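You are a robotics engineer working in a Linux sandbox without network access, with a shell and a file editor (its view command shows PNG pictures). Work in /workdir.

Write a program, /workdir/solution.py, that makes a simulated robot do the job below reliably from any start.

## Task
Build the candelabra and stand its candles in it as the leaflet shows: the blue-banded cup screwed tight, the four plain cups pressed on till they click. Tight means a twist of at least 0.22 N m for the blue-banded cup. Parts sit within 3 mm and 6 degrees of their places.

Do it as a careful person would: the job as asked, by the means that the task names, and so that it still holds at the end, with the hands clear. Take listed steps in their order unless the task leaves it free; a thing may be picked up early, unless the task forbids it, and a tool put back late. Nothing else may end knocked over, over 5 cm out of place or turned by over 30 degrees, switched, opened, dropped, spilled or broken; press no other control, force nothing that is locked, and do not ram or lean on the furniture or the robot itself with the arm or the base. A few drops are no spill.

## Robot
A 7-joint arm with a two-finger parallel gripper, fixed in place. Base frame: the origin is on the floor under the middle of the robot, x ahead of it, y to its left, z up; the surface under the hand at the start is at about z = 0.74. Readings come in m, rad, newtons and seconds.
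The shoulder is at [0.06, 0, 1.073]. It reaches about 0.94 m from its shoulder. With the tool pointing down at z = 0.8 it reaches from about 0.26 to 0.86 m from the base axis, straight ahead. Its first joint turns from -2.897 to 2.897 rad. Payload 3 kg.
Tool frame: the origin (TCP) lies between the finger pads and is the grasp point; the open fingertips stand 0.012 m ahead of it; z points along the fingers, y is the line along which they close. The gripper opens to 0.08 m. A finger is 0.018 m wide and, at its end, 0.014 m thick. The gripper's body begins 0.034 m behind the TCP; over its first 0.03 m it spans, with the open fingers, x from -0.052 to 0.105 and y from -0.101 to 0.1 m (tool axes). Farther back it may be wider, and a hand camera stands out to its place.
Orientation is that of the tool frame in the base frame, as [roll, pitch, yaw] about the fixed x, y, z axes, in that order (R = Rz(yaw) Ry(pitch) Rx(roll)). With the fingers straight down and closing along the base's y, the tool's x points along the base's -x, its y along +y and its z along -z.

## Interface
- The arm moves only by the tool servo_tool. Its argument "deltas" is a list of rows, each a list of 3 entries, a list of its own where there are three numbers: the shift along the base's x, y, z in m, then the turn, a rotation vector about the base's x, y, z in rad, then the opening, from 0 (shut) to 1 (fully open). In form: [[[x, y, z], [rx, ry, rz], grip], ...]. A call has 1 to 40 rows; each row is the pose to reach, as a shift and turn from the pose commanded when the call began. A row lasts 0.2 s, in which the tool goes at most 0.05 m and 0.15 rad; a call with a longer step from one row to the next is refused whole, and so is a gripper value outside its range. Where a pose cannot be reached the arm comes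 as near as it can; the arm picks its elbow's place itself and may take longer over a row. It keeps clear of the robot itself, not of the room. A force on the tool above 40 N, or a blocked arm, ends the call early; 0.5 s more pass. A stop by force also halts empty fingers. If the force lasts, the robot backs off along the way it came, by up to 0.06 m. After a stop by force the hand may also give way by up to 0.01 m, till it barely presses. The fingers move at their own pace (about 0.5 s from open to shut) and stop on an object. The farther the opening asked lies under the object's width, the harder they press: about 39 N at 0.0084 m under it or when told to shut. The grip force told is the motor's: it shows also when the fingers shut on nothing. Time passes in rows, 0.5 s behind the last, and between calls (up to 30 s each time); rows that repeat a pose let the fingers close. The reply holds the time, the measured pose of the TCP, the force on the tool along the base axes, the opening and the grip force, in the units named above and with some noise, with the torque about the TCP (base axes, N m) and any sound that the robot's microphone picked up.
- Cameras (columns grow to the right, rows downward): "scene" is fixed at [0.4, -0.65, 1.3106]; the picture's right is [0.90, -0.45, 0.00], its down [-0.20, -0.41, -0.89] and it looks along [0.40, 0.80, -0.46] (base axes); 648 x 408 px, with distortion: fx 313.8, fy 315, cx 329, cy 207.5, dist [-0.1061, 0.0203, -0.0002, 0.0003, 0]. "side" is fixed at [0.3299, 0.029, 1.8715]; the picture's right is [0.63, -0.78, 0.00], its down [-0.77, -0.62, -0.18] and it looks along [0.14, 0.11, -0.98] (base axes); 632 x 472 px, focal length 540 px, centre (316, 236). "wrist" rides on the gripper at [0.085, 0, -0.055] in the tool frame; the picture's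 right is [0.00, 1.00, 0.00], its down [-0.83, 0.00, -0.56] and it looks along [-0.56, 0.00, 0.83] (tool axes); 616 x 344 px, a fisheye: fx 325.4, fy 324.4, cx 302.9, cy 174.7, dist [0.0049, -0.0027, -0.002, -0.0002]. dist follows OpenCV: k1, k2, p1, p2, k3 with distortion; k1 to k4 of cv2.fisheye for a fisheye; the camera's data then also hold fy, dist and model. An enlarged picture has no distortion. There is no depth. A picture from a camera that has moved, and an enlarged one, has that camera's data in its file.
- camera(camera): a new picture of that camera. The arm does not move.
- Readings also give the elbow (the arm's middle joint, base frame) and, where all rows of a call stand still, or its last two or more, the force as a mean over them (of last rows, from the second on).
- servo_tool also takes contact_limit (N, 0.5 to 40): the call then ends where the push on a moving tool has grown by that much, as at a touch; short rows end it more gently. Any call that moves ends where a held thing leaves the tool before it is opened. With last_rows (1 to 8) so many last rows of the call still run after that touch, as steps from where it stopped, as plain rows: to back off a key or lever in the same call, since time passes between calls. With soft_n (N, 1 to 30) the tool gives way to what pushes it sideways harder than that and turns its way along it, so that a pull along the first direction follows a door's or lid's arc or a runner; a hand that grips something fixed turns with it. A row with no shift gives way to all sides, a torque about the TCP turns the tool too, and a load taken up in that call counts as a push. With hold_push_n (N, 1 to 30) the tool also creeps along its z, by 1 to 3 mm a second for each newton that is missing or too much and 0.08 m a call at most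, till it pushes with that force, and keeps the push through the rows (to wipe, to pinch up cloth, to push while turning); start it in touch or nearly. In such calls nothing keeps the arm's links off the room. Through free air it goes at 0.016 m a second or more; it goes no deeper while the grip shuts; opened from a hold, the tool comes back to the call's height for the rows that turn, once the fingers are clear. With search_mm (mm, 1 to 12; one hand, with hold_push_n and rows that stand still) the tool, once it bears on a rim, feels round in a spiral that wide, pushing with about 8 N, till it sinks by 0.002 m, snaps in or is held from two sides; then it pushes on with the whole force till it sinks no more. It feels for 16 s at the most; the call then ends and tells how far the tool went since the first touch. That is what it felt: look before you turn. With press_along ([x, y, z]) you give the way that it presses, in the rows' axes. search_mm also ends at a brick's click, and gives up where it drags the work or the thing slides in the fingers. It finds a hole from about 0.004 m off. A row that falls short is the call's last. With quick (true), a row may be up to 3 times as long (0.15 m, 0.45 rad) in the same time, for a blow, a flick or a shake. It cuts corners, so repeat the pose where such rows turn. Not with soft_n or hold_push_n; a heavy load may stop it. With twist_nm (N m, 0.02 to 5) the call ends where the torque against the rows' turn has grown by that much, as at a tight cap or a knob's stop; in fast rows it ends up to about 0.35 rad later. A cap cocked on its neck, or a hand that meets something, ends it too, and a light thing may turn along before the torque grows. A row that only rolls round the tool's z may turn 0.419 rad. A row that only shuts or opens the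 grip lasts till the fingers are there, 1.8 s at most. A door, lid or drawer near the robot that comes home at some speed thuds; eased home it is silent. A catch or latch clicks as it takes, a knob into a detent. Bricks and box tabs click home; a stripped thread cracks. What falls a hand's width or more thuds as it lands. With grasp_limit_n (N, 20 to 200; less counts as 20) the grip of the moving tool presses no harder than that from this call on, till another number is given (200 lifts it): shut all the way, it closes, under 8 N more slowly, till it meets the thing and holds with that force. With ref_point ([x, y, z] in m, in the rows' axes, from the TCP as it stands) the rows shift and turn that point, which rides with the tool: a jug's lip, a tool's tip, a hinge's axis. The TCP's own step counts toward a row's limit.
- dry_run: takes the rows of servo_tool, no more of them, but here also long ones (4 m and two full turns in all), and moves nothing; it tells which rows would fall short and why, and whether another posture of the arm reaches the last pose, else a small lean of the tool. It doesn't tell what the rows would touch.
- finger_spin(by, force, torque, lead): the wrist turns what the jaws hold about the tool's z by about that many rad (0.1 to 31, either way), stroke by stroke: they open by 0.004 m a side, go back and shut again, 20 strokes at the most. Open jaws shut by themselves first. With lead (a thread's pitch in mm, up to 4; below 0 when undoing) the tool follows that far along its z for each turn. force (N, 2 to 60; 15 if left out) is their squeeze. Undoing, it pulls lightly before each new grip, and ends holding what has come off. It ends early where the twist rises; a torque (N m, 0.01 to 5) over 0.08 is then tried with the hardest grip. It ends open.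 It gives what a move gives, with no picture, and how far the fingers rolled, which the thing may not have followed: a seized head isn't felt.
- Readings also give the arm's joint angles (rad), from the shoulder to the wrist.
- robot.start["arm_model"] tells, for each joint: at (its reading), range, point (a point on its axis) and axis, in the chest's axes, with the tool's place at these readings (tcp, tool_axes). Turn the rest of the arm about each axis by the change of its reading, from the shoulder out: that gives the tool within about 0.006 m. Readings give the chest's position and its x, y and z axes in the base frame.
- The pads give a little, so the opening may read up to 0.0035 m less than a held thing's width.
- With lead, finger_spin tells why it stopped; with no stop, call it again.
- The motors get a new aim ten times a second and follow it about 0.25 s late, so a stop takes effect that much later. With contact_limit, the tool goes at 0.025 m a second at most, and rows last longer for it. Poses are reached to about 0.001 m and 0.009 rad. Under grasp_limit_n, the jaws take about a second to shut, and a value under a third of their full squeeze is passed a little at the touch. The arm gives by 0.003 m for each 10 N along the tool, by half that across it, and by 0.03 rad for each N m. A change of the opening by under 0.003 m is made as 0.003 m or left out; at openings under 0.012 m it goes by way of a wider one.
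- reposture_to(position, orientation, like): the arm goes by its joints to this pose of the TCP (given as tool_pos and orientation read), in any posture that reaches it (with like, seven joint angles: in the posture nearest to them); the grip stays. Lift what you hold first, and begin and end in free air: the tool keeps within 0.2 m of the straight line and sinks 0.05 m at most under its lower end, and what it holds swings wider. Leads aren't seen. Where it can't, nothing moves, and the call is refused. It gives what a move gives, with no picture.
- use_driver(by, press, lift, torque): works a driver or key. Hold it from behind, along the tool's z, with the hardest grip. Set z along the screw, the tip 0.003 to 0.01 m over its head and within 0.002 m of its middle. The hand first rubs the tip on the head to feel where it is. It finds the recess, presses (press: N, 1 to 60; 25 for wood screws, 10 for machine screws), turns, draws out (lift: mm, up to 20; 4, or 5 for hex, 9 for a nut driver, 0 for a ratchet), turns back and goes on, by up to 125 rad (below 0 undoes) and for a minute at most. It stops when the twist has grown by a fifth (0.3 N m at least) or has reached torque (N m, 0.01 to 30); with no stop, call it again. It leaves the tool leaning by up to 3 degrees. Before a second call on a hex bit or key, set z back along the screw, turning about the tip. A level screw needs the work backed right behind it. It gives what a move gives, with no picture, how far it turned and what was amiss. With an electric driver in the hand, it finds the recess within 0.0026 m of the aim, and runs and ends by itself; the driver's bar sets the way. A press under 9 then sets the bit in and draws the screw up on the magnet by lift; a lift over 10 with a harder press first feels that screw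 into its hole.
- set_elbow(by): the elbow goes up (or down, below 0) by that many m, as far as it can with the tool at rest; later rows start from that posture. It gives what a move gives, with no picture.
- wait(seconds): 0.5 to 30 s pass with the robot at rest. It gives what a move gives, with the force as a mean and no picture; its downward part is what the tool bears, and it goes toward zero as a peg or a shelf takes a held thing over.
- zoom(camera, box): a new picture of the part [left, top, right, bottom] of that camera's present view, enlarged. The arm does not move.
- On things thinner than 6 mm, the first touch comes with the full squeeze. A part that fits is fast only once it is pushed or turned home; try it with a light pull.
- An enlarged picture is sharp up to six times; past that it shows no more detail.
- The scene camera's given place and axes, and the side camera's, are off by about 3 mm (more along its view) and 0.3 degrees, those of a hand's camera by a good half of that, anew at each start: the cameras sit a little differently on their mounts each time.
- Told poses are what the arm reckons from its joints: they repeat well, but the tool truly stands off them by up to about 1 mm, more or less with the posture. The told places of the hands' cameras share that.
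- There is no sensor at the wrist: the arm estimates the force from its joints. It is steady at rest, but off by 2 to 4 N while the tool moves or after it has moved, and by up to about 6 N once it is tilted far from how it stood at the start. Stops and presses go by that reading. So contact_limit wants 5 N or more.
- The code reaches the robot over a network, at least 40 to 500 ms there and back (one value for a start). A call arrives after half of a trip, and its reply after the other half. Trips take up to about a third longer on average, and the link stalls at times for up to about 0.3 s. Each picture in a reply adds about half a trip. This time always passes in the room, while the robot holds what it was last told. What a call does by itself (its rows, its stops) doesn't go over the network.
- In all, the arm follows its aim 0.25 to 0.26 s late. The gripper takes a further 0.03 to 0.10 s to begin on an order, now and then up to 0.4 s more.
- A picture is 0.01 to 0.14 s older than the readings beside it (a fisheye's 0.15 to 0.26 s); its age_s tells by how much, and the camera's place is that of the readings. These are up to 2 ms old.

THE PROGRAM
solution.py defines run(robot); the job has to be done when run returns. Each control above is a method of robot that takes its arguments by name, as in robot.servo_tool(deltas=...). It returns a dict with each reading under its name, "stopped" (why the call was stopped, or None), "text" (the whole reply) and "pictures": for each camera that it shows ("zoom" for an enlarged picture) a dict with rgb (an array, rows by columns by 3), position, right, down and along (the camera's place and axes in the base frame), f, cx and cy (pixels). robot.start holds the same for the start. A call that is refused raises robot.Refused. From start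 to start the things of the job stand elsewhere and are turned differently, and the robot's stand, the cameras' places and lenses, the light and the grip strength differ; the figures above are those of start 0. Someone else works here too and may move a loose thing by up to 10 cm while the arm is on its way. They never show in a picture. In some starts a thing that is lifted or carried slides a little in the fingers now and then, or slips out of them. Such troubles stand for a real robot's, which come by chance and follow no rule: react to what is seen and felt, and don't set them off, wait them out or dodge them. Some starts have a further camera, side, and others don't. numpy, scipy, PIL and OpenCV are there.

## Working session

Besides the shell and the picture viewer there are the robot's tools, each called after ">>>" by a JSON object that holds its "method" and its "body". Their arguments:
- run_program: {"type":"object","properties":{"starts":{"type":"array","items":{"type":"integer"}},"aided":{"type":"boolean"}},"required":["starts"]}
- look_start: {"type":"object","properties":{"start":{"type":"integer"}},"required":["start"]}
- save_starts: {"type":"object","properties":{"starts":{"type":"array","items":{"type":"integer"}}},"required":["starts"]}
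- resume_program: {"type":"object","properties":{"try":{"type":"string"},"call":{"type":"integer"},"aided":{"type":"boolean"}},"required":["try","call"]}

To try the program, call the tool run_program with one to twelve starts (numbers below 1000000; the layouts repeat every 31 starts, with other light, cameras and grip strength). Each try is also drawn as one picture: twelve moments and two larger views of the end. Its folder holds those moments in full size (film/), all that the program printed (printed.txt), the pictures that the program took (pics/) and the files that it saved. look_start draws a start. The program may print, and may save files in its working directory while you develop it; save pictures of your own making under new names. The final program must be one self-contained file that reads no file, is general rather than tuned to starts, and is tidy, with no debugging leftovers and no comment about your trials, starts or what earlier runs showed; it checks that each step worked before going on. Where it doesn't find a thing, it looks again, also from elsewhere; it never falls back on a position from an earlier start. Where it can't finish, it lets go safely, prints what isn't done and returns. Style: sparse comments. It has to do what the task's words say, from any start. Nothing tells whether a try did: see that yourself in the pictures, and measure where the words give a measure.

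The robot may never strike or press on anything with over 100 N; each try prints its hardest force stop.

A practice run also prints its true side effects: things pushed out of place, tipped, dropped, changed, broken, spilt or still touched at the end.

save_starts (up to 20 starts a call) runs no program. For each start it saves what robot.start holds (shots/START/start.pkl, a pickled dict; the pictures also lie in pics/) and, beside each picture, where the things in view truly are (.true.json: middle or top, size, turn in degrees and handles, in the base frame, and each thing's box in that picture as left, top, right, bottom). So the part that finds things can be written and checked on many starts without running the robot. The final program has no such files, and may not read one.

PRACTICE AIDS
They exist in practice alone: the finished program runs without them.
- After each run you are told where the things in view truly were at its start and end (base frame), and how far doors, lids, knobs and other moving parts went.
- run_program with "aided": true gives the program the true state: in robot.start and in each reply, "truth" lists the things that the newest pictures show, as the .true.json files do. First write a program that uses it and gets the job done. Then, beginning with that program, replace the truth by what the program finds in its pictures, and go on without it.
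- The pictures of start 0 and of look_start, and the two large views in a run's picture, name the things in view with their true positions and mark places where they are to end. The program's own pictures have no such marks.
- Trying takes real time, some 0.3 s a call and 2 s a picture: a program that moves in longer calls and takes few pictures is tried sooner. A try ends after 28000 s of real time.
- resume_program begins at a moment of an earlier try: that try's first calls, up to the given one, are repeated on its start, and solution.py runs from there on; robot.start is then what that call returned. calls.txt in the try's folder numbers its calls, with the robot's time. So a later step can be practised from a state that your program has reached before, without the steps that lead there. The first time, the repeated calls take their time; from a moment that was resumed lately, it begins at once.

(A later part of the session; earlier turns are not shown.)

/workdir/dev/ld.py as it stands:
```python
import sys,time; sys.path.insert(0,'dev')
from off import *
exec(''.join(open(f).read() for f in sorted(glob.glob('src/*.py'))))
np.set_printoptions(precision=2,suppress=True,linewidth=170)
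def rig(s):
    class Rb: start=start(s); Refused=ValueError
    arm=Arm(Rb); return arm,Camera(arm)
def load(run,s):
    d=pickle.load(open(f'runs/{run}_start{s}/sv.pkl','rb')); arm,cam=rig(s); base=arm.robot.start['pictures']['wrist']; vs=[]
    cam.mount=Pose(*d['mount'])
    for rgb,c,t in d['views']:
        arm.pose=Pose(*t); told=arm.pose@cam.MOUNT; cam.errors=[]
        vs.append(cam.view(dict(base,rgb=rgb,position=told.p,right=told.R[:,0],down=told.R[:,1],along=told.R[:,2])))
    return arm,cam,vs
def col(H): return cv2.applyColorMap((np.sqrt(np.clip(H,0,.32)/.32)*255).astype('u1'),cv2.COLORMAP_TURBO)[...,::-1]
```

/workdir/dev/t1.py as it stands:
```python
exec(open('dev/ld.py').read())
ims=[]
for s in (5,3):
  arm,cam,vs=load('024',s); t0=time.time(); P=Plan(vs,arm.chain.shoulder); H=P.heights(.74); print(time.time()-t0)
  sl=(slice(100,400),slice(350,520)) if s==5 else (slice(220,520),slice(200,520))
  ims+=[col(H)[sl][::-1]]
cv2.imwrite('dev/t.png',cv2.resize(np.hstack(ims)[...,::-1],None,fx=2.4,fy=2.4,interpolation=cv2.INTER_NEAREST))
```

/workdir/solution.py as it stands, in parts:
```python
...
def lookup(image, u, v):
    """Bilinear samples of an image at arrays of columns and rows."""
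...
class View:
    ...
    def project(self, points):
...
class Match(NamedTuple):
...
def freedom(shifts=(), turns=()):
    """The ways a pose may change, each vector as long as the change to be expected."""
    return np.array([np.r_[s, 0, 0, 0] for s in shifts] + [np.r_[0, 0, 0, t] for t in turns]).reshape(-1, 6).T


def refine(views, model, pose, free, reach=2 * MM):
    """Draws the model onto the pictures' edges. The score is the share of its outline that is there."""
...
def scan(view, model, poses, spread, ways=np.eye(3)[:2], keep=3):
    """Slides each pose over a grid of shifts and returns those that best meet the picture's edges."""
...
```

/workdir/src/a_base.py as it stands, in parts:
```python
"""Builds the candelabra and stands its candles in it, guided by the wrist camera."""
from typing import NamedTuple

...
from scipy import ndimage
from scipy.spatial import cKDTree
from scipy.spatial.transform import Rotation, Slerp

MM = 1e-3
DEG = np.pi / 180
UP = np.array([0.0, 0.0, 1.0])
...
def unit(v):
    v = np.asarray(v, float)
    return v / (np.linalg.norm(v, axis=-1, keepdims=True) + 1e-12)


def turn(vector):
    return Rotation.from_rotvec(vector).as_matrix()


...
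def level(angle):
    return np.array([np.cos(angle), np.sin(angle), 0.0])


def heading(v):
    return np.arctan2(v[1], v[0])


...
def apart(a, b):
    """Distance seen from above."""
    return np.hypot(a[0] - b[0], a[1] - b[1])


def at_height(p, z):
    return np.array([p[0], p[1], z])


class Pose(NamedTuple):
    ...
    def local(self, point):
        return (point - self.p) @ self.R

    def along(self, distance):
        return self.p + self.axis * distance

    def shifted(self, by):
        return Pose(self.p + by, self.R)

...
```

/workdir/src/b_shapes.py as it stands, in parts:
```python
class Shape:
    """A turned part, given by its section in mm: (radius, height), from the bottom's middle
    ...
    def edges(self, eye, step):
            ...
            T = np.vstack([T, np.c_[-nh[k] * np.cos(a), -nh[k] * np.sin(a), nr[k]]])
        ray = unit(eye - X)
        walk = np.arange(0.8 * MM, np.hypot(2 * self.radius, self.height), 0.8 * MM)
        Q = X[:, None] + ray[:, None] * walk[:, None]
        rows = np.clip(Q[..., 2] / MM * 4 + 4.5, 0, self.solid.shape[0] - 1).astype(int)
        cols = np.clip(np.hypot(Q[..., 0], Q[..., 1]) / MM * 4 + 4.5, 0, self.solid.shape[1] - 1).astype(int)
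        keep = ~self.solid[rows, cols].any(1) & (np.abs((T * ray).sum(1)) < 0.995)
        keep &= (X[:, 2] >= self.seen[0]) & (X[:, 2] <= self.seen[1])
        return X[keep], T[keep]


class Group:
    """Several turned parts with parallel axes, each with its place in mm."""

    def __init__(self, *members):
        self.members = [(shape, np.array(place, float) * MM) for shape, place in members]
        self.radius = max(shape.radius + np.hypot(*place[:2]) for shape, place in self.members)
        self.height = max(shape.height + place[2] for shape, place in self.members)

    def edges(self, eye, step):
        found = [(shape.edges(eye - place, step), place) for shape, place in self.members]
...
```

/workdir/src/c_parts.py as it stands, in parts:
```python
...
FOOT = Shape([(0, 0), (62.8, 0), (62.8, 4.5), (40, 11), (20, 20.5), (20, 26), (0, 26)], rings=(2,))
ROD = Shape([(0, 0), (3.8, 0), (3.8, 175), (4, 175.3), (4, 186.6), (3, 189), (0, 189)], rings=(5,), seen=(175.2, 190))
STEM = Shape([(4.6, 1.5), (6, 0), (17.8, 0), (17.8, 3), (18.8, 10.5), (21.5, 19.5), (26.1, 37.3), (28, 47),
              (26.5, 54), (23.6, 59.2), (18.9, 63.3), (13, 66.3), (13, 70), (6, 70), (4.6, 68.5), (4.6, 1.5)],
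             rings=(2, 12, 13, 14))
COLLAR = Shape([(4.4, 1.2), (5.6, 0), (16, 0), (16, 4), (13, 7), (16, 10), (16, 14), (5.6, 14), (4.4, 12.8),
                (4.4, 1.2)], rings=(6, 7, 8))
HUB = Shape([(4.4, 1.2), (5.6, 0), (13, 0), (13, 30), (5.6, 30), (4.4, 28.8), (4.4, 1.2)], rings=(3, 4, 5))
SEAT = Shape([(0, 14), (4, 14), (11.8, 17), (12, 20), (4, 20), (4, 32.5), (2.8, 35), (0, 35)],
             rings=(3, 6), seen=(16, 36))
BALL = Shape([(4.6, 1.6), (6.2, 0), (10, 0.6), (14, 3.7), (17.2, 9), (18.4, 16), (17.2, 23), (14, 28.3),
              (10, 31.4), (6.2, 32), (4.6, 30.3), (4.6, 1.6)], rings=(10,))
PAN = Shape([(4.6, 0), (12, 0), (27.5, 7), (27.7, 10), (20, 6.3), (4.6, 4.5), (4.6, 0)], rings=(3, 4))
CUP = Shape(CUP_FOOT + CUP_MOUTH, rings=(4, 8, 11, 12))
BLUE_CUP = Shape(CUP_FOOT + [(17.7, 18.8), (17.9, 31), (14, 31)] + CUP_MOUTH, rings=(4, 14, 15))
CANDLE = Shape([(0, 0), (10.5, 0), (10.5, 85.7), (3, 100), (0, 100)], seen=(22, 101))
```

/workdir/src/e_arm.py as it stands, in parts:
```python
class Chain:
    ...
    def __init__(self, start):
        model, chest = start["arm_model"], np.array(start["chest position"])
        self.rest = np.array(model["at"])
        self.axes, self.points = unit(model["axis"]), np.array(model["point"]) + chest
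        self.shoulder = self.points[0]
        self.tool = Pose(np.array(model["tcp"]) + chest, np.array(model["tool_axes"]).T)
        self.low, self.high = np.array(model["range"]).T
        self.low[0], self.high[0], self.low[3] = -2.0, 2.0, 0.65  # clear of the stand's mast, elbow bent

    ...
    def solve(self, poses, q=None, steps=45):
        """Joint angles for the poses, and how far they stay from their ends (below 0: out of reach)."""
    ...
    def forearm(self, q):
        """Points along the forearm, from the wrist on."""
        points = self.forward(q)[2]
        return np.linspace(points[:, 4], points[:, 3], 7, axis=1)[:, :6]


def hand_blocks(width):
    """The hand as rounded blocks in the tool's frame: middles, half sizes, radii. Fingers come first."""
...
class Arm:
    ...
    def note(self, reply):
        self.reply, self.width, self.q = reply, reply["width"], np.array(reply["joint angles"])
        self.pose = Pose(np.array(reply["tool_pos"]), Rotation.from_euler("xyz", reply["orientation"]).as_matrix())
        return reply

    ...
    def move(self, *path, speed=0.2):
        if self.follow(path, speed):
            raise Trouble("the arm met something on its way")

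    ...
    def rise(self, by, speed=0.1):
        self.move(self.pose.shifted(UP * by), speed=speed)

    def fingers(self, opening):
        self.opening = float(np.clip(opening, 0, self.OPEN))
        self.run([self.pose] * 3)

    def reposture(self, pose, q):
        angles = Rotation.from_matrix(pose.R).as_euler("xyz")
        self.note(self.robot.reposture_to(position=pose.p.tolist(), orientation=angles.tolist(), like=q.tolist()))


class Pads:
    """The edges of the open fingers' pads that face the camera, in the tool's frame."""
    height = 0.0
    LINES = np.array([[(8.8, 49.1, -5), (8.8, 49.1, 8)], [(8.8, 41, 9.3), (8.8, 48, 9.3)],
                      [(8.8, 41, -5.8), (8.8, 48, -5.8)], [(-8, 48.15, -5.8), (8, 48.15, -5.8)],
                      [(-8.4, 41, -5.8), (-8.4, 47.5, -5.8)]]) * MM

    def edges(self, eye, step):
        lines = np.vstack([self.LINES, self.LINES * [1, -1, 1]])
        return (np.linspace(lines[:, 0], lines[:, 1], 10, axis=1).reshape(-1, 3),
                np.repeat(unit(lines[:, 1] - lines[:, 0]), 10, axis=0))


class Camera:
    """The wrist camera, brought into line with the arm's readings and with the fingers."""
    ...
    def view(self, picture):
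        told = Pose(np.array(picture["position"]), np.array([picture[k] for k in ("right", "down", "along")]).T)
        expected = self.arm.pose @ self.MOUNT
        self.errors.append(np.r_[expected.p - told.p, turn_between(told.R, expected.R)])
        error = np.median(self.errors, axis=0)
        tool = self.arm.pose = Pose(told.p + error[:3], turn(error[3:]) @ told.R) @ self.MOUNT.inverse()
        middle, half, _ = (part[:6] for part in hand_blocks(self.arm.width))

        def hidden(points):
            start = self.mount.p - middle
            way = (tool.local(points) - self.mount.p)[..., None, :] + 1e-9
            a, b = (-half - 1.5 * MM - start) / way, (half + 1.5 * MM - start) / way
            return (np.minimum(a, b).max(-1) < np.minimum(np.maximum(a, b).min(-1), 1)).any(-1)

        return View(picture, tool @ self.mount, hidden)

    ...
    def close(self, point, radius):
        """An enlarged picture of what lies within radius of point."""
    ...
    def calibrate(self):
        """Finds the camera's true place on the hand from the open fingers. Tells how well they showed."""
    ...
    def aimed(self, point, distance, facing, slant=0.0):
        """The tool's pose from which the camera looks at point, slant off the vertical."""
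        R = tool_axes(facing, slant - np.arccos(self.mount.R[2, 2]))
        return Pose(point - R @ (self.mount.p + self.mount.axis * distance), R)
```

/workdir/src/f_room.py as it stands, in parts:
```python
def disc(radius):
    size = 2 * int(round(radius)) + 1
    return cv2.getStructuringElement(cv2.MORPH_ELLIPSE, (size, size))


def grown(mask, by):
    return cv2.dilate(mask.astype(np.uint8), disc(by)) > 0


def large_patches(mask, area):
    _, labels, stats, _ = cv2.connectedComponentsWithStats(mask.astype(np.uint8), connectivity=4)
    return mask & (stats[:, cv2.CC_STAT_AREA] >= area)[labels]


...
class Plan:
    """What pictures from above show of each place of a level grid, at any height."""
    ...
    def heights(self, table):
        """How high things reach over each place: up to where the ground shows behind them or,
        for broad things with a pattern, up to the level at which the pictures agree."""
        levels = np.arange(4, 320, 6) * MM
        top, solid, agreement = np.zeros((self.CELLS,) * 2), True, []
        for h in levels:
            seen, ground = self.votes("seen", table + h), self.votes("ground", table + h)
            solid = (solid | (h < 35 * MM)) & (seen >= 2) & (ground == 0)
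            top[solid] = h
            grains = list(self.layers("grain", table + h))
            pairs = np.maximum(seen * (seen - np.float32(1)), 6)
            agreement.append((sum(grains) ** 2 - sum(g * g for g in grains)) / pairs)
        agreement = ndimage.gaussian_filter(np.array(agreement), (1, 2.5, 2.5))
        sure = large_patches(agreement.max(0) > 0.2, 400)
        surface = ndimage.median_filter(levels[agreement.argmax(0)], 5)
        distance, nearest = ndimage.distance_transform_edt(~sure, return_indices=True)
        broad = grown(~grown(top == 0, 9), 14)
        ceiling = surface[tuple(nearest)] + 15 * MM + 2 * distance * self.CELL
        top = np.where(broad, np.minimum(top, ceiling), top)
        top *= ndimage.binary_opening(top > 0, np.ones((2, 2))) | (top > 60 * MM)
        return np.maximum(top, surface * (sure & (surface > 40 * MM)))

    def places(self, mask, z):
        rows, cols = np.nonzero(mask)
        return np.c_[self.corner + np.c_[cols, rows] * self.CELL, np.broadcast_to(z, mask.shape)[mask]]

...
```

View /workdir/dev/t.png

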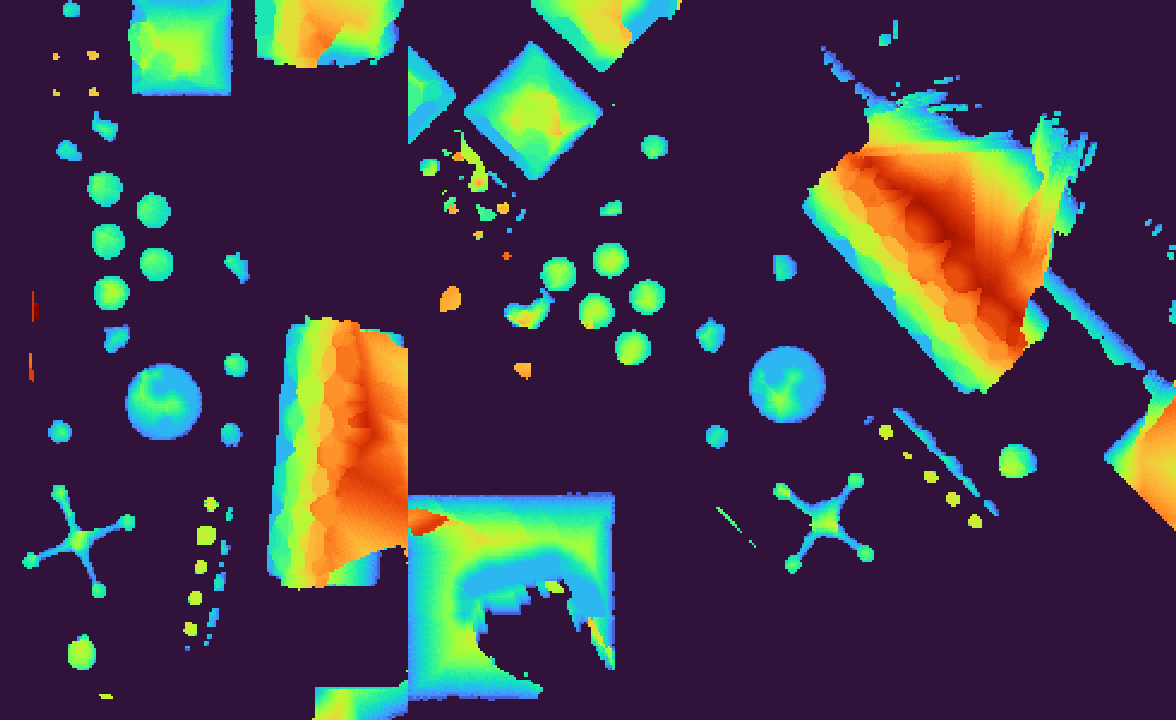

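```bash
cd /workdir && python - <<'EOF'
s=open('src/f_room.py').read()
s=s.replace(" / pairs)"," / pairs * (ground <= seen // 3))")
s=s.replace("return np.maximum(top, surface * (sure & (surface > 40 * MM)))","return np.maximum(top, surface * (sure & grown(broad, 10)))")
s=s.replace("top *= ndimage.binary_opening(top > 0, np.ones((2, 2))) | (top > 60 * MM)","top *= ndimage.binary_opening(top > 0, np.ones((2, 2))) | (top > 80 * MM)")
s=s.replace("surface * (sure & grown(broad, 10))","surface * (sure & grown(broad, 10) & (surface > 80 * MM))")
open('src/f_room.py','w').write(s)
EOF
python dev/t1.py
```

```text
3.2574880123138428
3.13305926322937
```

View /workdir/dev/t.png

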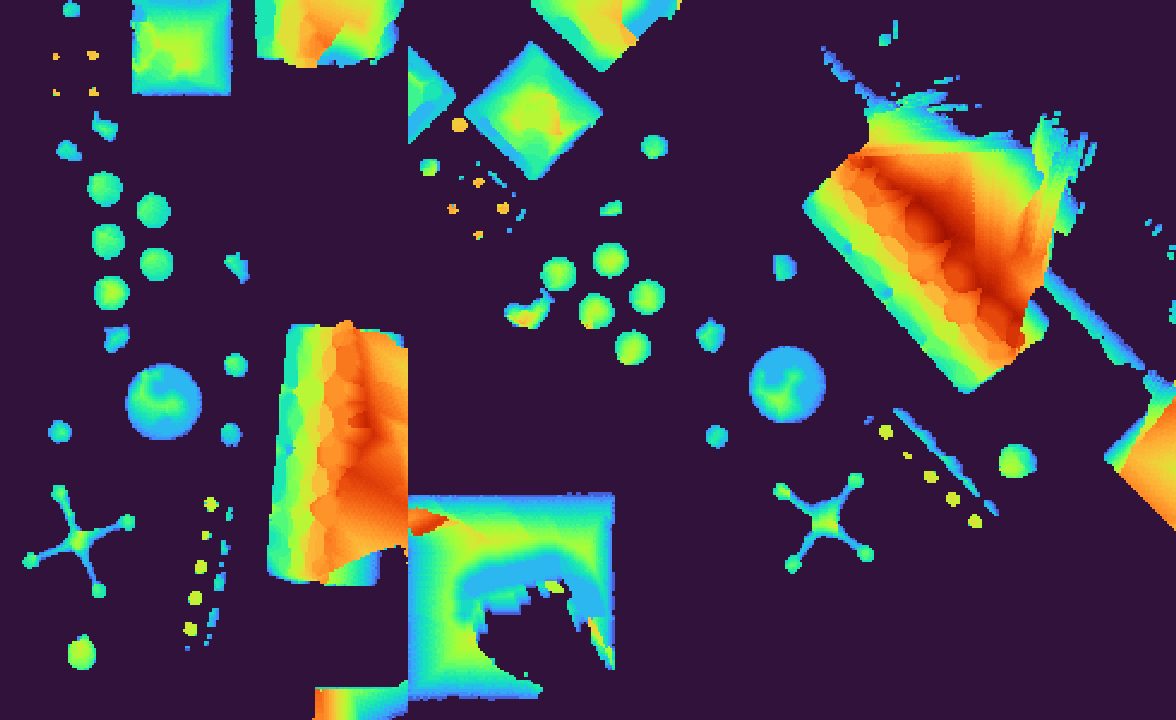

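```bash
cd /workdir
python - <<'EOF'
s=open('src/b_shapes.py').read()
s=s.replace('''        return X[keep], T[keep]

''','''        return X[keep], T[keep]

    @cached_property
    def surface(self):
        angles = np.arange(0, 2 * np.pi, 1.4 * MM / self.radius)
        r, h = self.points.T[:, :, None]
        return np.stack([r * np.cos(angles), r * np.sin(angles), h + 0 * angles], -1).reshape(-1, 3)

''',1)
s=s.replace('''        self.height = max(shape.height + place[2] for shape, place in self.members)
''','''        self.height = max(shape.height + place[2] for shape, place in self.members)
        self.surface = np.vstack([shape.surface + place for shape, place in self.members])
''')
open('src/b_shapes.py','w').write(s)
s=open('src/a_base.py').read()
s=s.replace("from typing import NamedTuple","from functools import cached_property\nfrom typing import NamedTuple").replace("from scipy.spatial import cKDTree\n","")
open('src/a_base.py','w').write(s)
s=open('src/c_parts.py').read()
s+='''PEG = Shape([(0, 20), (4, 20), (4, 32.5), (2.8, 35), (0, 35)], rings=(3,), seen=(25, 36))
ARM_KNOT = Shape([(0, 0), (5, 0), (5, 17), (0, 17)], seen=(-2, -1))
ARM_ENDS = [88 * level(k * 90 * DEG) for k in range(4)]
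BRANCH = Group((HUB, (0, 0, 0)), *((SEAT, end) for end in ARM_ENDS))
BRANCH.surface = np.vstack([BRANCH.surface] + [ARM_KNOT.surface + end * MM * share
                                               for end in ARM_ENDS for share in np.arange(0.15, 0.9, 0.06)])
STAND = Group((FOOT, (0, 0, 0)), (ROD, (0, 0, 0)))


class Kind(NamedTuple):
    """grip: where the pads take it, above its bottom, and span: its width there, in mm.
    tilts: of the hand that fits it, and rests: the leans at which it stays put, in degrees.
    perch: its bottom's height on the table and on its wooden holder, in mm."""
    name: str
    model: Shape
    colour: str
    grip: float = 0
    span: float = 0
    tilts: tuple = (0, 12, -12, 22, -22)
    rests: tuple = (0,)
    perch: tuple = (0, 8)


KINDS = {kind.name: kind for kind in (
    Kind("foot", STAND, "brass"),
    Kind("stem", STEM, "china", 46, 56, (-39,), (0, 78)),
    Kind("collar", COLLAR, "brass", 7, 32, (-39,), (0, 90)),
    Kind("branch", BRANCH, "brass", 24, 26, (0,), perch=(15, 23)),
    Kind("ball", BALL, "china", 17, 37, rests=(0, 90)),
    Kind("pan", PAN, "china", 8.5, 55.5, rests=(0, 180), perch=(0, 20)),
    Kind("blue-banded cup", BLUE_CUP, "blue", 25, 36, (0,), (0, 90, 180)),
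    Kind("plain cup", CUP, "brass", 24, 30, rests=(0, 87.5, 180)),
    Kind("blue candle", CANDLE, "blue", 77, 21, rests=(0, 90), perch=(0, 6)),
    Kind("cream candle", CANDLE, "cream", 77, 21, rests=(0, 90), perch=(0, 6)))}


class Part:
    def __init__(self, kind, pose):
        self.kind, self.pose = kind, pose

    @property
    def centre(self):
        return self.pose.along(self.kind.model.height / 2)

    @property
    def surface(self):
        return self.pose.point(self.kind.model.surface)

    @property
    def upright(self):
        return self.pose.lean < 20 * DEG


def resting(kind, place, support, lean, toward):
    """The pose of a part that rests on the level support with its middle over place."""
    R = turn(UP * toward) @ turn([0, lean, 0])
    pose = Pose(place - R[:, 2] * kind.model.height / 2, R)
    return pose.shifted(UP * (support - pose.point(kind.model.surface)[:, 2].min()))
'''
open('src/c_parts.py','w').write(s)
EOF
cat > src/g_relief.py <<'EOF'


def on_sphere(count):
    z = np.linspace(-1, 1, count + 2)[1:-1]
    angle, r = np.arange(count) * 2.39996, np.sqrt(1 - z * z)
    return np.c_[r * np.cos(angle), r * np.sin(angle), z]


@cache
def hand_points(opening_mm):
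    """Points on the hand's faces, in the tool's frame."""
    points = []
    for index, (middle, half, radius) in enumerate(zip(*hand_blocks(opening_mm * MM))):
        pitch = (4 if index < 6 else 6 if radius < 30 * MM else 9) * MM
        ticks = [np.linspace(-size, size, int(2 * size / pitch) + 2) for size in half + radius]
        grid = np.stack(np.meshgrid(*ticks), -1).reshape(-1, 3)
        grid = grid[(np.abs(grid) > half + radius - 1e-6).any(1)]
        core = np.clip(grid, -half, half)
        points.append(middle + core + unit(grid - core) * radius)
    return np.vstack(points)


class Relief:
    """The height of everything in the way, and how near the arm comes to it."""
    CELL = Plan.CELL / 2
    MARGINS = np.array([0, 3, 7, 14, 30]) * MM
    BLOCKED = 50

    def __init__(self, room, surfaces):
        self.corner, self.table, self.chain = room.plan.corner, room.table, room.arm.chain
        top = np.kron(room.fixed, np.ones((2, 2), np.float32))
        for points in surfaces:
            np.maximum.at(top, self.cells(points), (points[:, 2] - self.table).astype(np.float32))
        self.top = top = np.where(top > 0, top, np.float32(-1))
        self.maps = [cv2.dilate(top, disc(m / self.CELL)) + self.table + MM + m / 4 for m in self.MARGINS]

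    def cells(self, points):
        index = np.clip(((points[..., :2] - self.corner) / self.CELL + 1).astype(int), 0, 2 * Plan.CELLS - 1)
        return index[..., 1], index[..., 0]

    def within(self, points):
        """For each margin, how many of the points come that near to something."""
        cells = self.cells(points)
        return np.array([(points[..., 2] < top[cells]).sum(-1) for top in self.maps])

    def arm_points(self, q):
        return (self.chain.forearm(q)[:, :, None] + 68 * MM * on_sphere(90)).reshape(len(q), -1, 3)

    def risks(self, poses, opening):
        """A cost for each pose of the hand: BLOCKED or more if it touches or is out of reach."""
        q, slack = self.chain.solve(poses)
        slack = np.minimum(slack, self.chain.solve([pose.shifted(UP * 0.06) for pose in poses], q, 14)[1])
        risk = np.where(slack < 0.03, 10 * self.BLOCKED, 50 * np.maximum(0.3 - slack, 0))
        for i in np.nonzero(slack >= 0.03)[0]:
            hand, arm = poses[i].point(hand_points(round(opening / MM))), self.arm_points(q[i:i + 1])[0]
            near_hand, near_arm = self.within(hand), self.within(arm)
            risk[i] += np.sqrt(near_hand) @ [4, 1.5, 0.5, 0.15, 0.03] + np.sqrt(near_arm) @ [6, 0, 0, 2, 0.7]
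            risk[i] += self.BLOCKED * (near_hand[0] + near_arm[2] > 0)
            risk[i] += 4 * self.BLOCKED * (min(hand[:, 2].min(), arm[:, 2].min() - 0.01) < self.table + MM)
        return risk

    def passes(self, path, q, points):
        """Whether the arm, and points that ride with the tool, keep well clear along a path."""
        swept = np.vstack([pose.point(points) for pose in path]) - UP * 12 * MM
        return not (self.within(swept)[4] or self.within(self.arm_points(q).reshape(-1, 3))[3]
                    or swept[:, 2].min() < self.table)
EOF
sed -i 's/from functools import cached_property/from functools import cache, cached_property/' src/a_base.py
cat > src/h_survey.py <<'EOF'


def looseness(pose, shift=5 * MM, rise=4 * MM, tilt=8 * DEG):
    """How a part at rest may differ from its pose."""
    ways = [np.cross(UP, pose.axis), UP] if 20 * DEG < pose.lean < 160 * DEG else np.eye(3)[:2]
    return freedom(np.diag([shift, shift, rise]), unit(ways) * tilt)


def has_colour(view, part, tone):
    """Whether the part's side toward the camera is of its kind's colour."""
    kind, eye = part.kind, part.pose.local(view.eye)
    if kind.colour == "china":
        points = kind.model.surface[::17]
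    else:
        angles, radius = heading(eye) + np.linspace(-0.8, 0.8, 15), kind.span / 2 * MM or 45 * MM
        points = np.array([level(a) * radius + UP * (kind.grip or 9) * MM for a in angles])
    red, yellow, light = np.median(lookup(view.tones, *view.project(part.pose.point(points))), axis=0) - tone
    brass = yellow - 0.9 * red > 0.2
    return dict(brass=brass, china=yellow < 0.15, blue=yellow < -0.08,
                cream=not brass and yellow > 0.02 and red < 0.2)[kind.colour]


class Room:
    """What is on the table: loose parts, parts already built in, and a height map of all else."""
    SAFE = 0.42

    def __init__(self, arm, camera):
        self.arm, self.camera = arm, camera
        self.loose, self.built, self.strangers = [], [], []
        self.table = self.plan = None
        self.sector = np.array([-63, 117]) * DEG
        self.surveys = 0

    def hover(self, poses):
        """Goes, high over everything, to the first of the poses that is well in reach."""
        q, slack = self.arm.chain.solve(poses)
        for index in np.argsort(-np.minimum(slack, 0.2), kind="stable")[:3]:
            if slack[index] > 0.03 and self.arm.reposture(poses[index], q[index]):
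                return True
        return False

    def sweep(self, table):
        """Pictures straight down from two arcs round the robot."""
        views, shoulder = [], self.arm.chain.shoulder
        angles = np.arange(self.sector[0], self.sector[1] + DEG, 18 * DEG) + (0, 6, -6)[self.surveys % 3] * DEG
        for reach, facings, arc in ((0.45, (90, 0, -90), angles), (0.75, (165, 195, -110), angles[:0:-1] - 9 * DEG)):
            for angle in arc:
                point = at_height(shoulder + reach * level(angle), table)
                if self.hover([self.camera.aimed(point, 0.56, angle + facing * DEG) for facing in facings]):
                    views.append(self.camera.wide())
        return views

    def zoom_on(self, point, radius, turned=0):
        """An enlarged slanting picture of a place, taken from high up."""
        outward = heading(point - self.arm.chain.shoulder)
        poses = [self.camera.aimed(point, (self.table + 0.52 - point[2]) / np.cos(slant * DEG),
                                   outward + facing * DEG, slant * DEG)
                 for slant in (28, 15) for facing in np.roll([20, 90, -50, 150, 190], -turned)]
        return self.camera.close(point, radius) if self.hover(poses) else None

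    def identify(self, place, names, yaw=0.0):
        """The part of one of these kinds that stands or lies at place, if any."""
        kinds = [KINDS[name] for name in names]
        size = max(max(kind.model.radius, kind.model.height * 0.6) for kind in kinds)
        view = self.zoom_on(at_height(place, self.table + min(size * 0.6, 0.05)), size + 20 * MM, self.surveys)
        best, on_wood = Match(None, 0.68), int(self.plan.at(self.wood, place))
        for kind in kinds if view else ():
            for lean in np.array(kind.rests) * DEG:
                if lean == 0:
                    poses = [Pose(at_height(place, self.table + kind.perch[on_wood] * MM), turn(UP * yaw))]
                else:
                    poses = [resting(kind, place, self.table + 8 * MM * on_wood, lean, toward)
                             for toward in np.arange(0, 360, 15 if lean < np.pi else 360) * DEG]
                spread = 0.045 if kind.model is CANDLE and lean else 0.016
                for start in scan(view, kind.model, poses, spread):
                    free = freedom(np.eye(3) * 5 * MM, [UP * 8 * DEG]) if kind.model is BRANCH else looseness(start)
                    match = refine([view], kind.model, start, free)
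                    if match.score > best.score and has_colour(view, Part(kind, match.pose), self.plan.tone):
                        best = Match(Part(kind, match.pose), match.score)
        return best.pose

    def footprint(self, part, margin):
        mask = np.zeros(self.fixed.shape, bool)
        mask[self.plan.cells(part.surface)] = True
        return grown(ndimage.binary_fill_holes(mask), margin / Plan.CELL)

    def candidates(self, place, radius, height, brass):
        """The kinds of part that a patch of that size and colour can be, and the branch's turn."""
        ring = np.array([[level((a + 90 * k) * DEG) for k in range(4)] for a in range(0, 90, 2)])
        share = self.plan.at(brass, place + ring * radius * 0.7).mean()
        if radius > 40 * MM:
            return ["foot"] * (share > 0.3), 0.0
        arms = (self.plan.at(brass, place + ring * 88 * MM) + self.plan.at(brass, place + ring * 45 * MM)).min(1)
        if share > 0.3 and arms.max() > 0.6:
            return ["branch"], arms.argmax() * 2 * DEG
        sizes = {"stem": (15, 40), "pan": (18, 40), "ball": (11, 26), "blue-banded cup": (9, 26), "collar": (7, 26),
                 "plain cup": (7, 26), "blue candle": (0, 18), "cream candle": (0, 18)}
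        shares = {"brass": (0.25, 1), "blue": (0, 0.95), "china": (0, 0.4), "cream": (0, 0.4)}
        return [name for name, (low, high) in sizes.items() if low * MM <= radius <= high * MM
                and shares[KINDS[name].colour][0] <= share <= shares[KINDS[name].colour][1]], 0.0

    def survey(self, thorough=False):
        """Looks over the whole table and takes stock."""
        guess = self.table or self.arm.robot.start["tool_pos"][2] - 0.295
        self.arm.fingers(Arm.OPEN)
        self.arm.rise_to(guess + self.SAFE)
        views = self.sweep(guess)
        self.plan = plan = Plan(views, self.arm.chain.shoulder)
        self.table = self.table or plan.table_level(guess)
        self.fixed, self.wood = plan.heights(self.table), plan.boards(self.table + 8 * MM)
        self.bare = plan.share("table", self.table) > 0.5
        self.take_stock(views, thorough)
        self.surveys += 1

    def take_stock(self, views, thorough):
        plan, earlier, self.loose = self.plan, self.loose, []
        brass = plan.share("brass", self.table + 16 * MM)
        near = np.hypot(*(plan.places(self.fixed >= 0, 0) - self.arm.chain.shoulder)[:, :2].T).reshape(brass.shape)
        things = (self.fixed > 10 * MM) | (brass > 0.7)
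        broad = grown(~grown(~things, 11), 16) & ~grown(~grown(brass < 0.3, 2), 3)
        things &= (~broad | (brass > 0.7)) & (near > 0.2) & (near < 1.0)
        while things.any():
            depth = ndimage.distance_transform_edt(things) * Plan.CELL
            depth *= (depth > 7 * MM) | (self.fixed > 70 * MM)
            if not depth.any():
                break
            cell = np.unravel_index(cv2.blur(depth, (3, 3)).argmax(), depth.shape)
            place, radius = plan.place(cell), max(depth[cell], Plan.CELL)
            names, yaw = self.candidates(place, radius, self.fixed[cell], brass)
            part = next((p for p in earlier if apart(p.centre, place) < 9 * MM and p not in self.loose), None)
            if not part and names and (thorough or all(apart(place, other) > 0.01 for other in self.strangers)):
                part = self.identify(place, names, yaw)
            things &= ~grown(plan.spot(cell), radius / Plan.CELL + (0 if part else 2))
            if part and all(apart(part.centre, other.centre) > 12 * MM for other in self.loose):
                self.loose.append(part)
                things &= ~self.footprint(part, 7 * MM)
            else:
                self.strangers.append(place)
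EOF
python - <<'EOF'
s=open('/workdir/src/f_room.py').read()
i=s.index('    def places(')
s=s[:i]+'''    def table_level(self, guess):
        """The level at which the pictures agree best on the broad, flat foot."""
        levels = guess + np.arange(-0.08, 0.08, 0.004)
        return levels[np.argmax([(self.share("brass", z) ** 4).sum() for z in levels])] - 10 * MM

    def boards(self, z):
        """Wooden holders, with the places that their parts hide."""
        wood = large_patches(grown(~grown(self.share("wood", z) < 0.5, 1), 1), 60)
        outlines, _ = cv2.findContours(wood.astype(np.uint8), cv2.RETR_EXTERNAL, cv2.CHAIN_APPROX_SIMPLE)
        filled = np.zeros(wood.shape, np.uint8)
        for outline in outlines:
            cv2.fillConvexPoly(filled, cv2.convexHull(outline), 1)
        return (filled > 0) & (self.share("table", z) < 0.5)

    def place(self, cell):
        return np.r_[self.corner + np.array(cell[::-1]) * self.CELL, 0]

    def places(self, mask, z):
        rows, cols = np.nonzero(mask)
        return np.c_[self.corner + np.c_[cols, rows] * self.CELL, np.full(len(rows), z)]

    def cells(self, points):
        index = np.clip(np.round((points[..., :2] - self.corner) / self.CELL).astype(int), 0, self.CELLS - 1)
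        return index[..., 1], index[..., 0]

    def spot(self, cell):
        mask = np.zeros((self.CELLS,) * 2, bool)
        mask[cell] = True
        return mask

    def at(self, image, points):
        return image[self.cells(points)]
'''
open('/workdir/src/f_room.py','w').write(s)
s=open('/workdir/src/e_arm.py').read()
i=s.index('    def reposture('); j=s.index('class Pads')
s=s[:i]+'''    def reposture(self, pose, q):
        angles = Rotation.from_matrix(pose.R).as_euler("xyz")
        try:
            self.robot.reposture_to(position=pose.p.tolist(), orientation=angles.tolist(), like=q.tolist())
        except self.robot.Refused:
            return False
        self.note(self.robot.wait(seconds=0.5))
        return True


'''+s[j:]
s=s.replace('''    def fingers(self''','''    def rise_to(self, z):
        """Goes up to that height, drawing the hand in where it would be out of reach."""
        if self.pose.p[2] < z:
            inward = -level(heading(self.pose.p - self.chain.shoulder))
            goals = [Pose(at_height(self.pose.p + inward * d, z), self.pose.R) for d in np.arange(0, 0.25, 0.03)]
            self.move(goals[np.argmax(np.minimum(self.chain.solve(goals, self.q)[1], 0.1))])

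    def fingers(self''')
s=s.replace("self.low[0], self.high[0], self.low[3] = -2.0, 2.0, 0.65  # clear of the stand's mast, elbow bent","self.low[[0, 3]], self.high[[0, 3]] = (-2.0, 0.65), (2.0, 2.9)  # clear of the stand, the elbow well bent")
s=s.replace("        self.errors.append(np.r_[","        self.where=getattr(self,'where',[])+[told.p]\n        self.errors.append(np.r_[")
open('/workdir/src/e_arm.py','w').write(s)
EOF
cat > dev/exp.py <<'EOF'


def run(robot):
    import pickle,time
    arm=Arm(robot); cam=Camera(arm); room=Room(arm,cam); out=[]; zs=[]
    np.set_printoptions(precision=2,suppress=True)
    arm.rise(.12); sc=cam.calibrate()
    w0=cam.wide
    def wide(): v=w0(); out.append((v.rgb.astype('u1'),tuple(v.camera),tuple(arm.pose))); return v
    cam.wide=wide
    i0=room.identify; z0=room.zoom_on
    def zoom_on(*a):
        v=z0(*a); zs[-1]['view']=v and (dict(rgb=v.rgb.astype('u1'),f=v.f,cx=v.centre[0]+.5,cy=v.centre[1]+.5),tuple(v.camera)); return v
    def identify(*a):
        zs.append(dict(a=a)); p=i0(*a); zs[-1]['got']=p and (p.kind.name,tuple(p.pose)); return p
    room.identify=identify; room.zoom_on=zoom_on
    t=time.process_time(); room.survey()
    from collections import Counter
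    print('cal %.2f table %.4f cpu %.0f zooms %d'%(sc,room.table,time.process_time()-t,len(zs)),dict(Counter(p.kind.name for p in room.loose)))
    pickle.dump(dict(views=out,mount=tuple(cam.mount),err=cam.errors,where=cam.where,zs=zs,table=room.table),open('sv.pkl','wb'))
EOF
cat src/*.py dev/exp.py > solution.py
cat > dev/t1.py <<'EOF'
exec(open('dev/ld.py').read())
for s in (5,3):
  arm,cam,vs=load('024',s); room=Room(arm,cam); room.plan=plan=Plan(vs,arm.chain.shoulder); room.table=plan.table_level(.74); print(room.table)
  room.fixed, room.wood = plan.heights(room.table), plan.boards(room.table + 8 * MM)
  def ident(place,names,yaw):
      print(np.round(place[:2]*1e3),[n[:6] for n in names],round(yaw/DEG),end='; ')
  room.identify=ident; room.take_stock(vs,False); print()
EOF
python dev/t1.py
```

```text
0.7380000000000001Traceback (most recent call last):
  File "/workdir/dev/t1.py", line 7, in <module>
    room.identify=ident; room.take_stock(vs,False); print()
                         ~~~~~~~~~~~~~~~^^^^^^^^^^
  File "<string>", line 951, in take_stock
  File "<string>", line 914, in candidates
TypeError: can't multiply sequence by non-int of type 'numpy.bool'
```

```bash
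cd /workdir && ls src && sed -i 's/return \["foot"\] \* (share > 0.3), 0.0/return ["foot"] if share > 0.3 else [], 0.0/' src/h_survey.py && python dev/t1.py
```

```text
a_base.py
b_shapes.py
c_parts.py
d_view.py
e_arm.py
f_room.py
g_relief.py
h_survey.py
0.7380000000000001
[ 692. -112.] ['foot'] 0; [604.  72.] ['stem', 'pan'] 0; [680. 120.] ['stem', 'pan'] 0; [592. 244.] ['stem', 'pan'] 0; [596. 156.] ['stem', 'pan'] 0; [672. 208.] ['stem', 'pan'] 0; [ 556. -532.] ['stem', 'pan', 'ball', 'blue-b'] 0; [ 148. -552.] ['stem', 'pan', 'ball', 'blue-b'] 0; [ 548. -344.] ['branch'] 22; [-560.  520.] ['stem', 'ball', 'blue-b', 'blue c', 'cream '] 0; [808. -48.] ['stem', 'ball', 'blue-b', 'collar', 'plain ', 'blue c', 'cream '] 0; [ 516. -160.] ['stem', 'ball', 'blue-b', 'blue c', 'cream '] 0; [612.  -4.] ['blue-b', 'collar', 'plain ', 'blue c'] 0; [ 800. -164.] ['blue-b', 'collar', 'plain ', 'blue c'] 0; [532. 308.] ['blue-b', 'collar', 'plain ', 'blue c'] 0; [596. 340.] ['blue-b', 'collar', 'plain ', 'blue c'] 0; [-560.  168.] ['ball', 'blue-b', 'blue c', 'cream '] 0; [812. 116.] ['blue-b', 'collar', 'plain ', 'blue c'] 0; [536. 544.] ['blue-b', 'collar', 'plain ', 'blue c'] 0; [ 516. -264.] ['blue-b', 'collar', 'plain ', 'blue c'] 0; [ 628. -312.] ['blue-b', 'collar', 'plain ', 'blue c'] 0; [-176. -108.] ['ball', 'blue-b', 'blue c', 'cream '] 0; [ 580. -424.] ['ball', 'blue-b', 'collar', 'plain ', 'blue c', 'cream '] 0; [-552.  204.] ['ball', 'blue-b', 'blue c', 'cream '] 0; [ 472. -376.] ['blue-b', 'collar', 'plain ', 'blue c'] 0; [ 736. -492.] ['ball', 'blue-b', 'blue c', 'cream '] 0; [ 744. -440.] ['ball', 'blue-b', 'blue c', 'cream '] 0; [ 752. -388.] ['ball', 'blue-b', 'blue c', 'cream '] 0; [-524.  300.] ['ball', 'blue-b', 'blue c', 'cream '] 0; [-768.  544.] ['ball', 'blue-b',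 'blue c', 'cream '] 0; [ 768. -284.] ['blue c', 'cream '] 0; [552. 856.] ['blue c', 'cream '] 0; [572. 464.] ['blue c', 'cream '] 0; [-572.  136.] ['blue c', 'cream '] 0; [-540.  256.] ['blue c', 'cream '] 0; [572. 404.] ['blue c', 'cream '] 0; [ 760. -332.] ['blue c', 'cream '] 0; [ 136. -520.] ['blue c', 'cream '] 0; [668. 784.] ['blue c', 'cream '] 0; [ 780. -416.] ['blue c', 'cream '] 0; [ 532. -304.] ['blue c', 'cream '] 0; [572. 804.] ['blue c', 'cream '] 0; [ -24. -740.] ['blue c', 'cream '] 0; [ 768. -468.] ['blue c', 'cream '] 0; [-496.  304.] ['blue c', 'cream '] 0; [512. 404.] ['blue c', 'cream '] 0; [548. 804.] ['blue c', 'cream '] 0; [512. 464.] ['blue c', 'cream '] 0; [520. 852.] ['blue c', 'cream '] 0; [576. 852.] ['blue c', 'cream '] 0; [ 580. -332.] ['blue c', 'cream '] 0; [-500.  816.] ['blue c', 'cream '] 0; [-548.  544.] ['blue c', 'cream '] 0; [516. 800.] ['blue c', 'cream '] 0; [ 788. -360.] ['blue c', 'cream '] 0; [-552.  232.] ['blue c', 'cream '] 0; [  68. -696.] ['blue c', 'cream '] 0; [  56. -676.] ['blue c', 'cream '] 0; [496. 848.] ['blue c', 'cream '] 0; 
0.7380000000000001
[448. 396.] ['foot'] 0; [ 68. 580.] ['stem', 'pan'] 0; [216. 544.] ['stem', 'pan'] 0; [192. 460.] ['stem', 'pan'] 0; [156. 604.] ['stem', 'pan'] 0; [132. 520.] ['stem', 'pan'] 0; [832. 268.] ['stem', 'pan'] 0; [512. 172.] ['stem', 'pan', 'ball', 'blue-b', 'collar', 'plain '] 0; [320. 476.] ['blue-b', 'collar', 'plain '] 0; [228. 792.] ['stem', 'ball', 'blue-b', 'collar', 'plain ', 'blue c', 'cream '] 0; [ 24. 512.] ['blue-b', 'collar', 'plain ', 'blue c'] 0; [444. 592.] ['blue-b', 'collar', 'plain ', 'blue c'] 0; [332. 312.] ['stem', 'ball', 'blue-b', 'blue c', 'cream '] 0; [-228. -616.] ['stem', 'ball', 'blue-b', 'blue c', 'cream '] 0; [-148.  760.] ['blue-b', 'collar',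 'plain ', 'blue c'] 0; [580. 116.] ['blue-b', 'collar', 'plain ', 'blue c'] 0; [564. 236.] ['ball', 'blue-b', 'collar', 'plain ', 'blue c', 'cream '] 0; [160. 692.] ['blue-b', 'collar', 'plain ', 'blue c'] 0; [-596.   36.] ['ball', 'blue-b', 'blue c', 'cream '] 0; [460. 100.] ['blue-b', 'collar', 'plain ', 'blue c'] 0; [-552.   76.] ['ball', 'blue-b', 'blue c', 'cream '] 0; [444. 220.] ['blue-b', 'collar', 'plain ', 'blue c'] 0; [764. 168.] ['ball', 'blue-b', 'blue c', 'cream '] 0; [-96. 828.] ['ball', 'blue-b', 'blue c', 'cream '] 0; [-244. -272.] ['ball', 'blue-b', 'blue c', 'cream '] 0; [728. 208.] ['blue c', 'cream '] 0; [688. 244.] ['ball', 'blue-b', 'blue c', 'cream '] 0; [-12. 516.] ['blue-b', 'collar', 'plain ', 'blue c'] 0; [612. 316.] ['blue c', 'cream '] 0; [-276.  664.] ['blue c', 'cream '] 0; [724. 264.] ['blue c', 'cream '] 0; [676. 312.] ['blue c', 'cream '] 0; [-24. 692.] ['blue c', 'cream '] 0; [-64. 736.] ['blue c', 'cream '] 0; [-64. 648.] ['blue c', 'cream '] 0; [-108.  688.] ['blue c', 'cream '] 0; [-616.   12.] ['blue c', 'cream '] 0; [-340.  908.] ['blue c', 'cream '] 0; [ 44. 536.] ['blue c', 'cream '] 0; [484. 136.] ['collar', 'plain ', 'blue c', 'cream '] 0; [-576.   52.] ['blue c', 'cream '] 0; [652. 280.] ['blue c', 'cream '] 0; [-532.   96.] ['blue c', 'cream '] 0; [540. 140.] ['blue c', 'cream '] 0; [-292.  684.] ['blue c', 'cream '] 0; [-328.  916.] ['blue c', 'cream '] 0; [-200. -608.] ['blue c', 'cream '] 0; [-280. -276.] ['blue c', 'cream '] 0; [464. 196.] ['blue c', 'cream '] 0; [744. 232.] ['blue c', 'cream '] 0; [644. 332.] ['blue c', 'cream '] 0; [  0. 492.] ['blue c', 'cream '] 0; [-128.  712.] ['blue c', 'cream '] 0; 
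```

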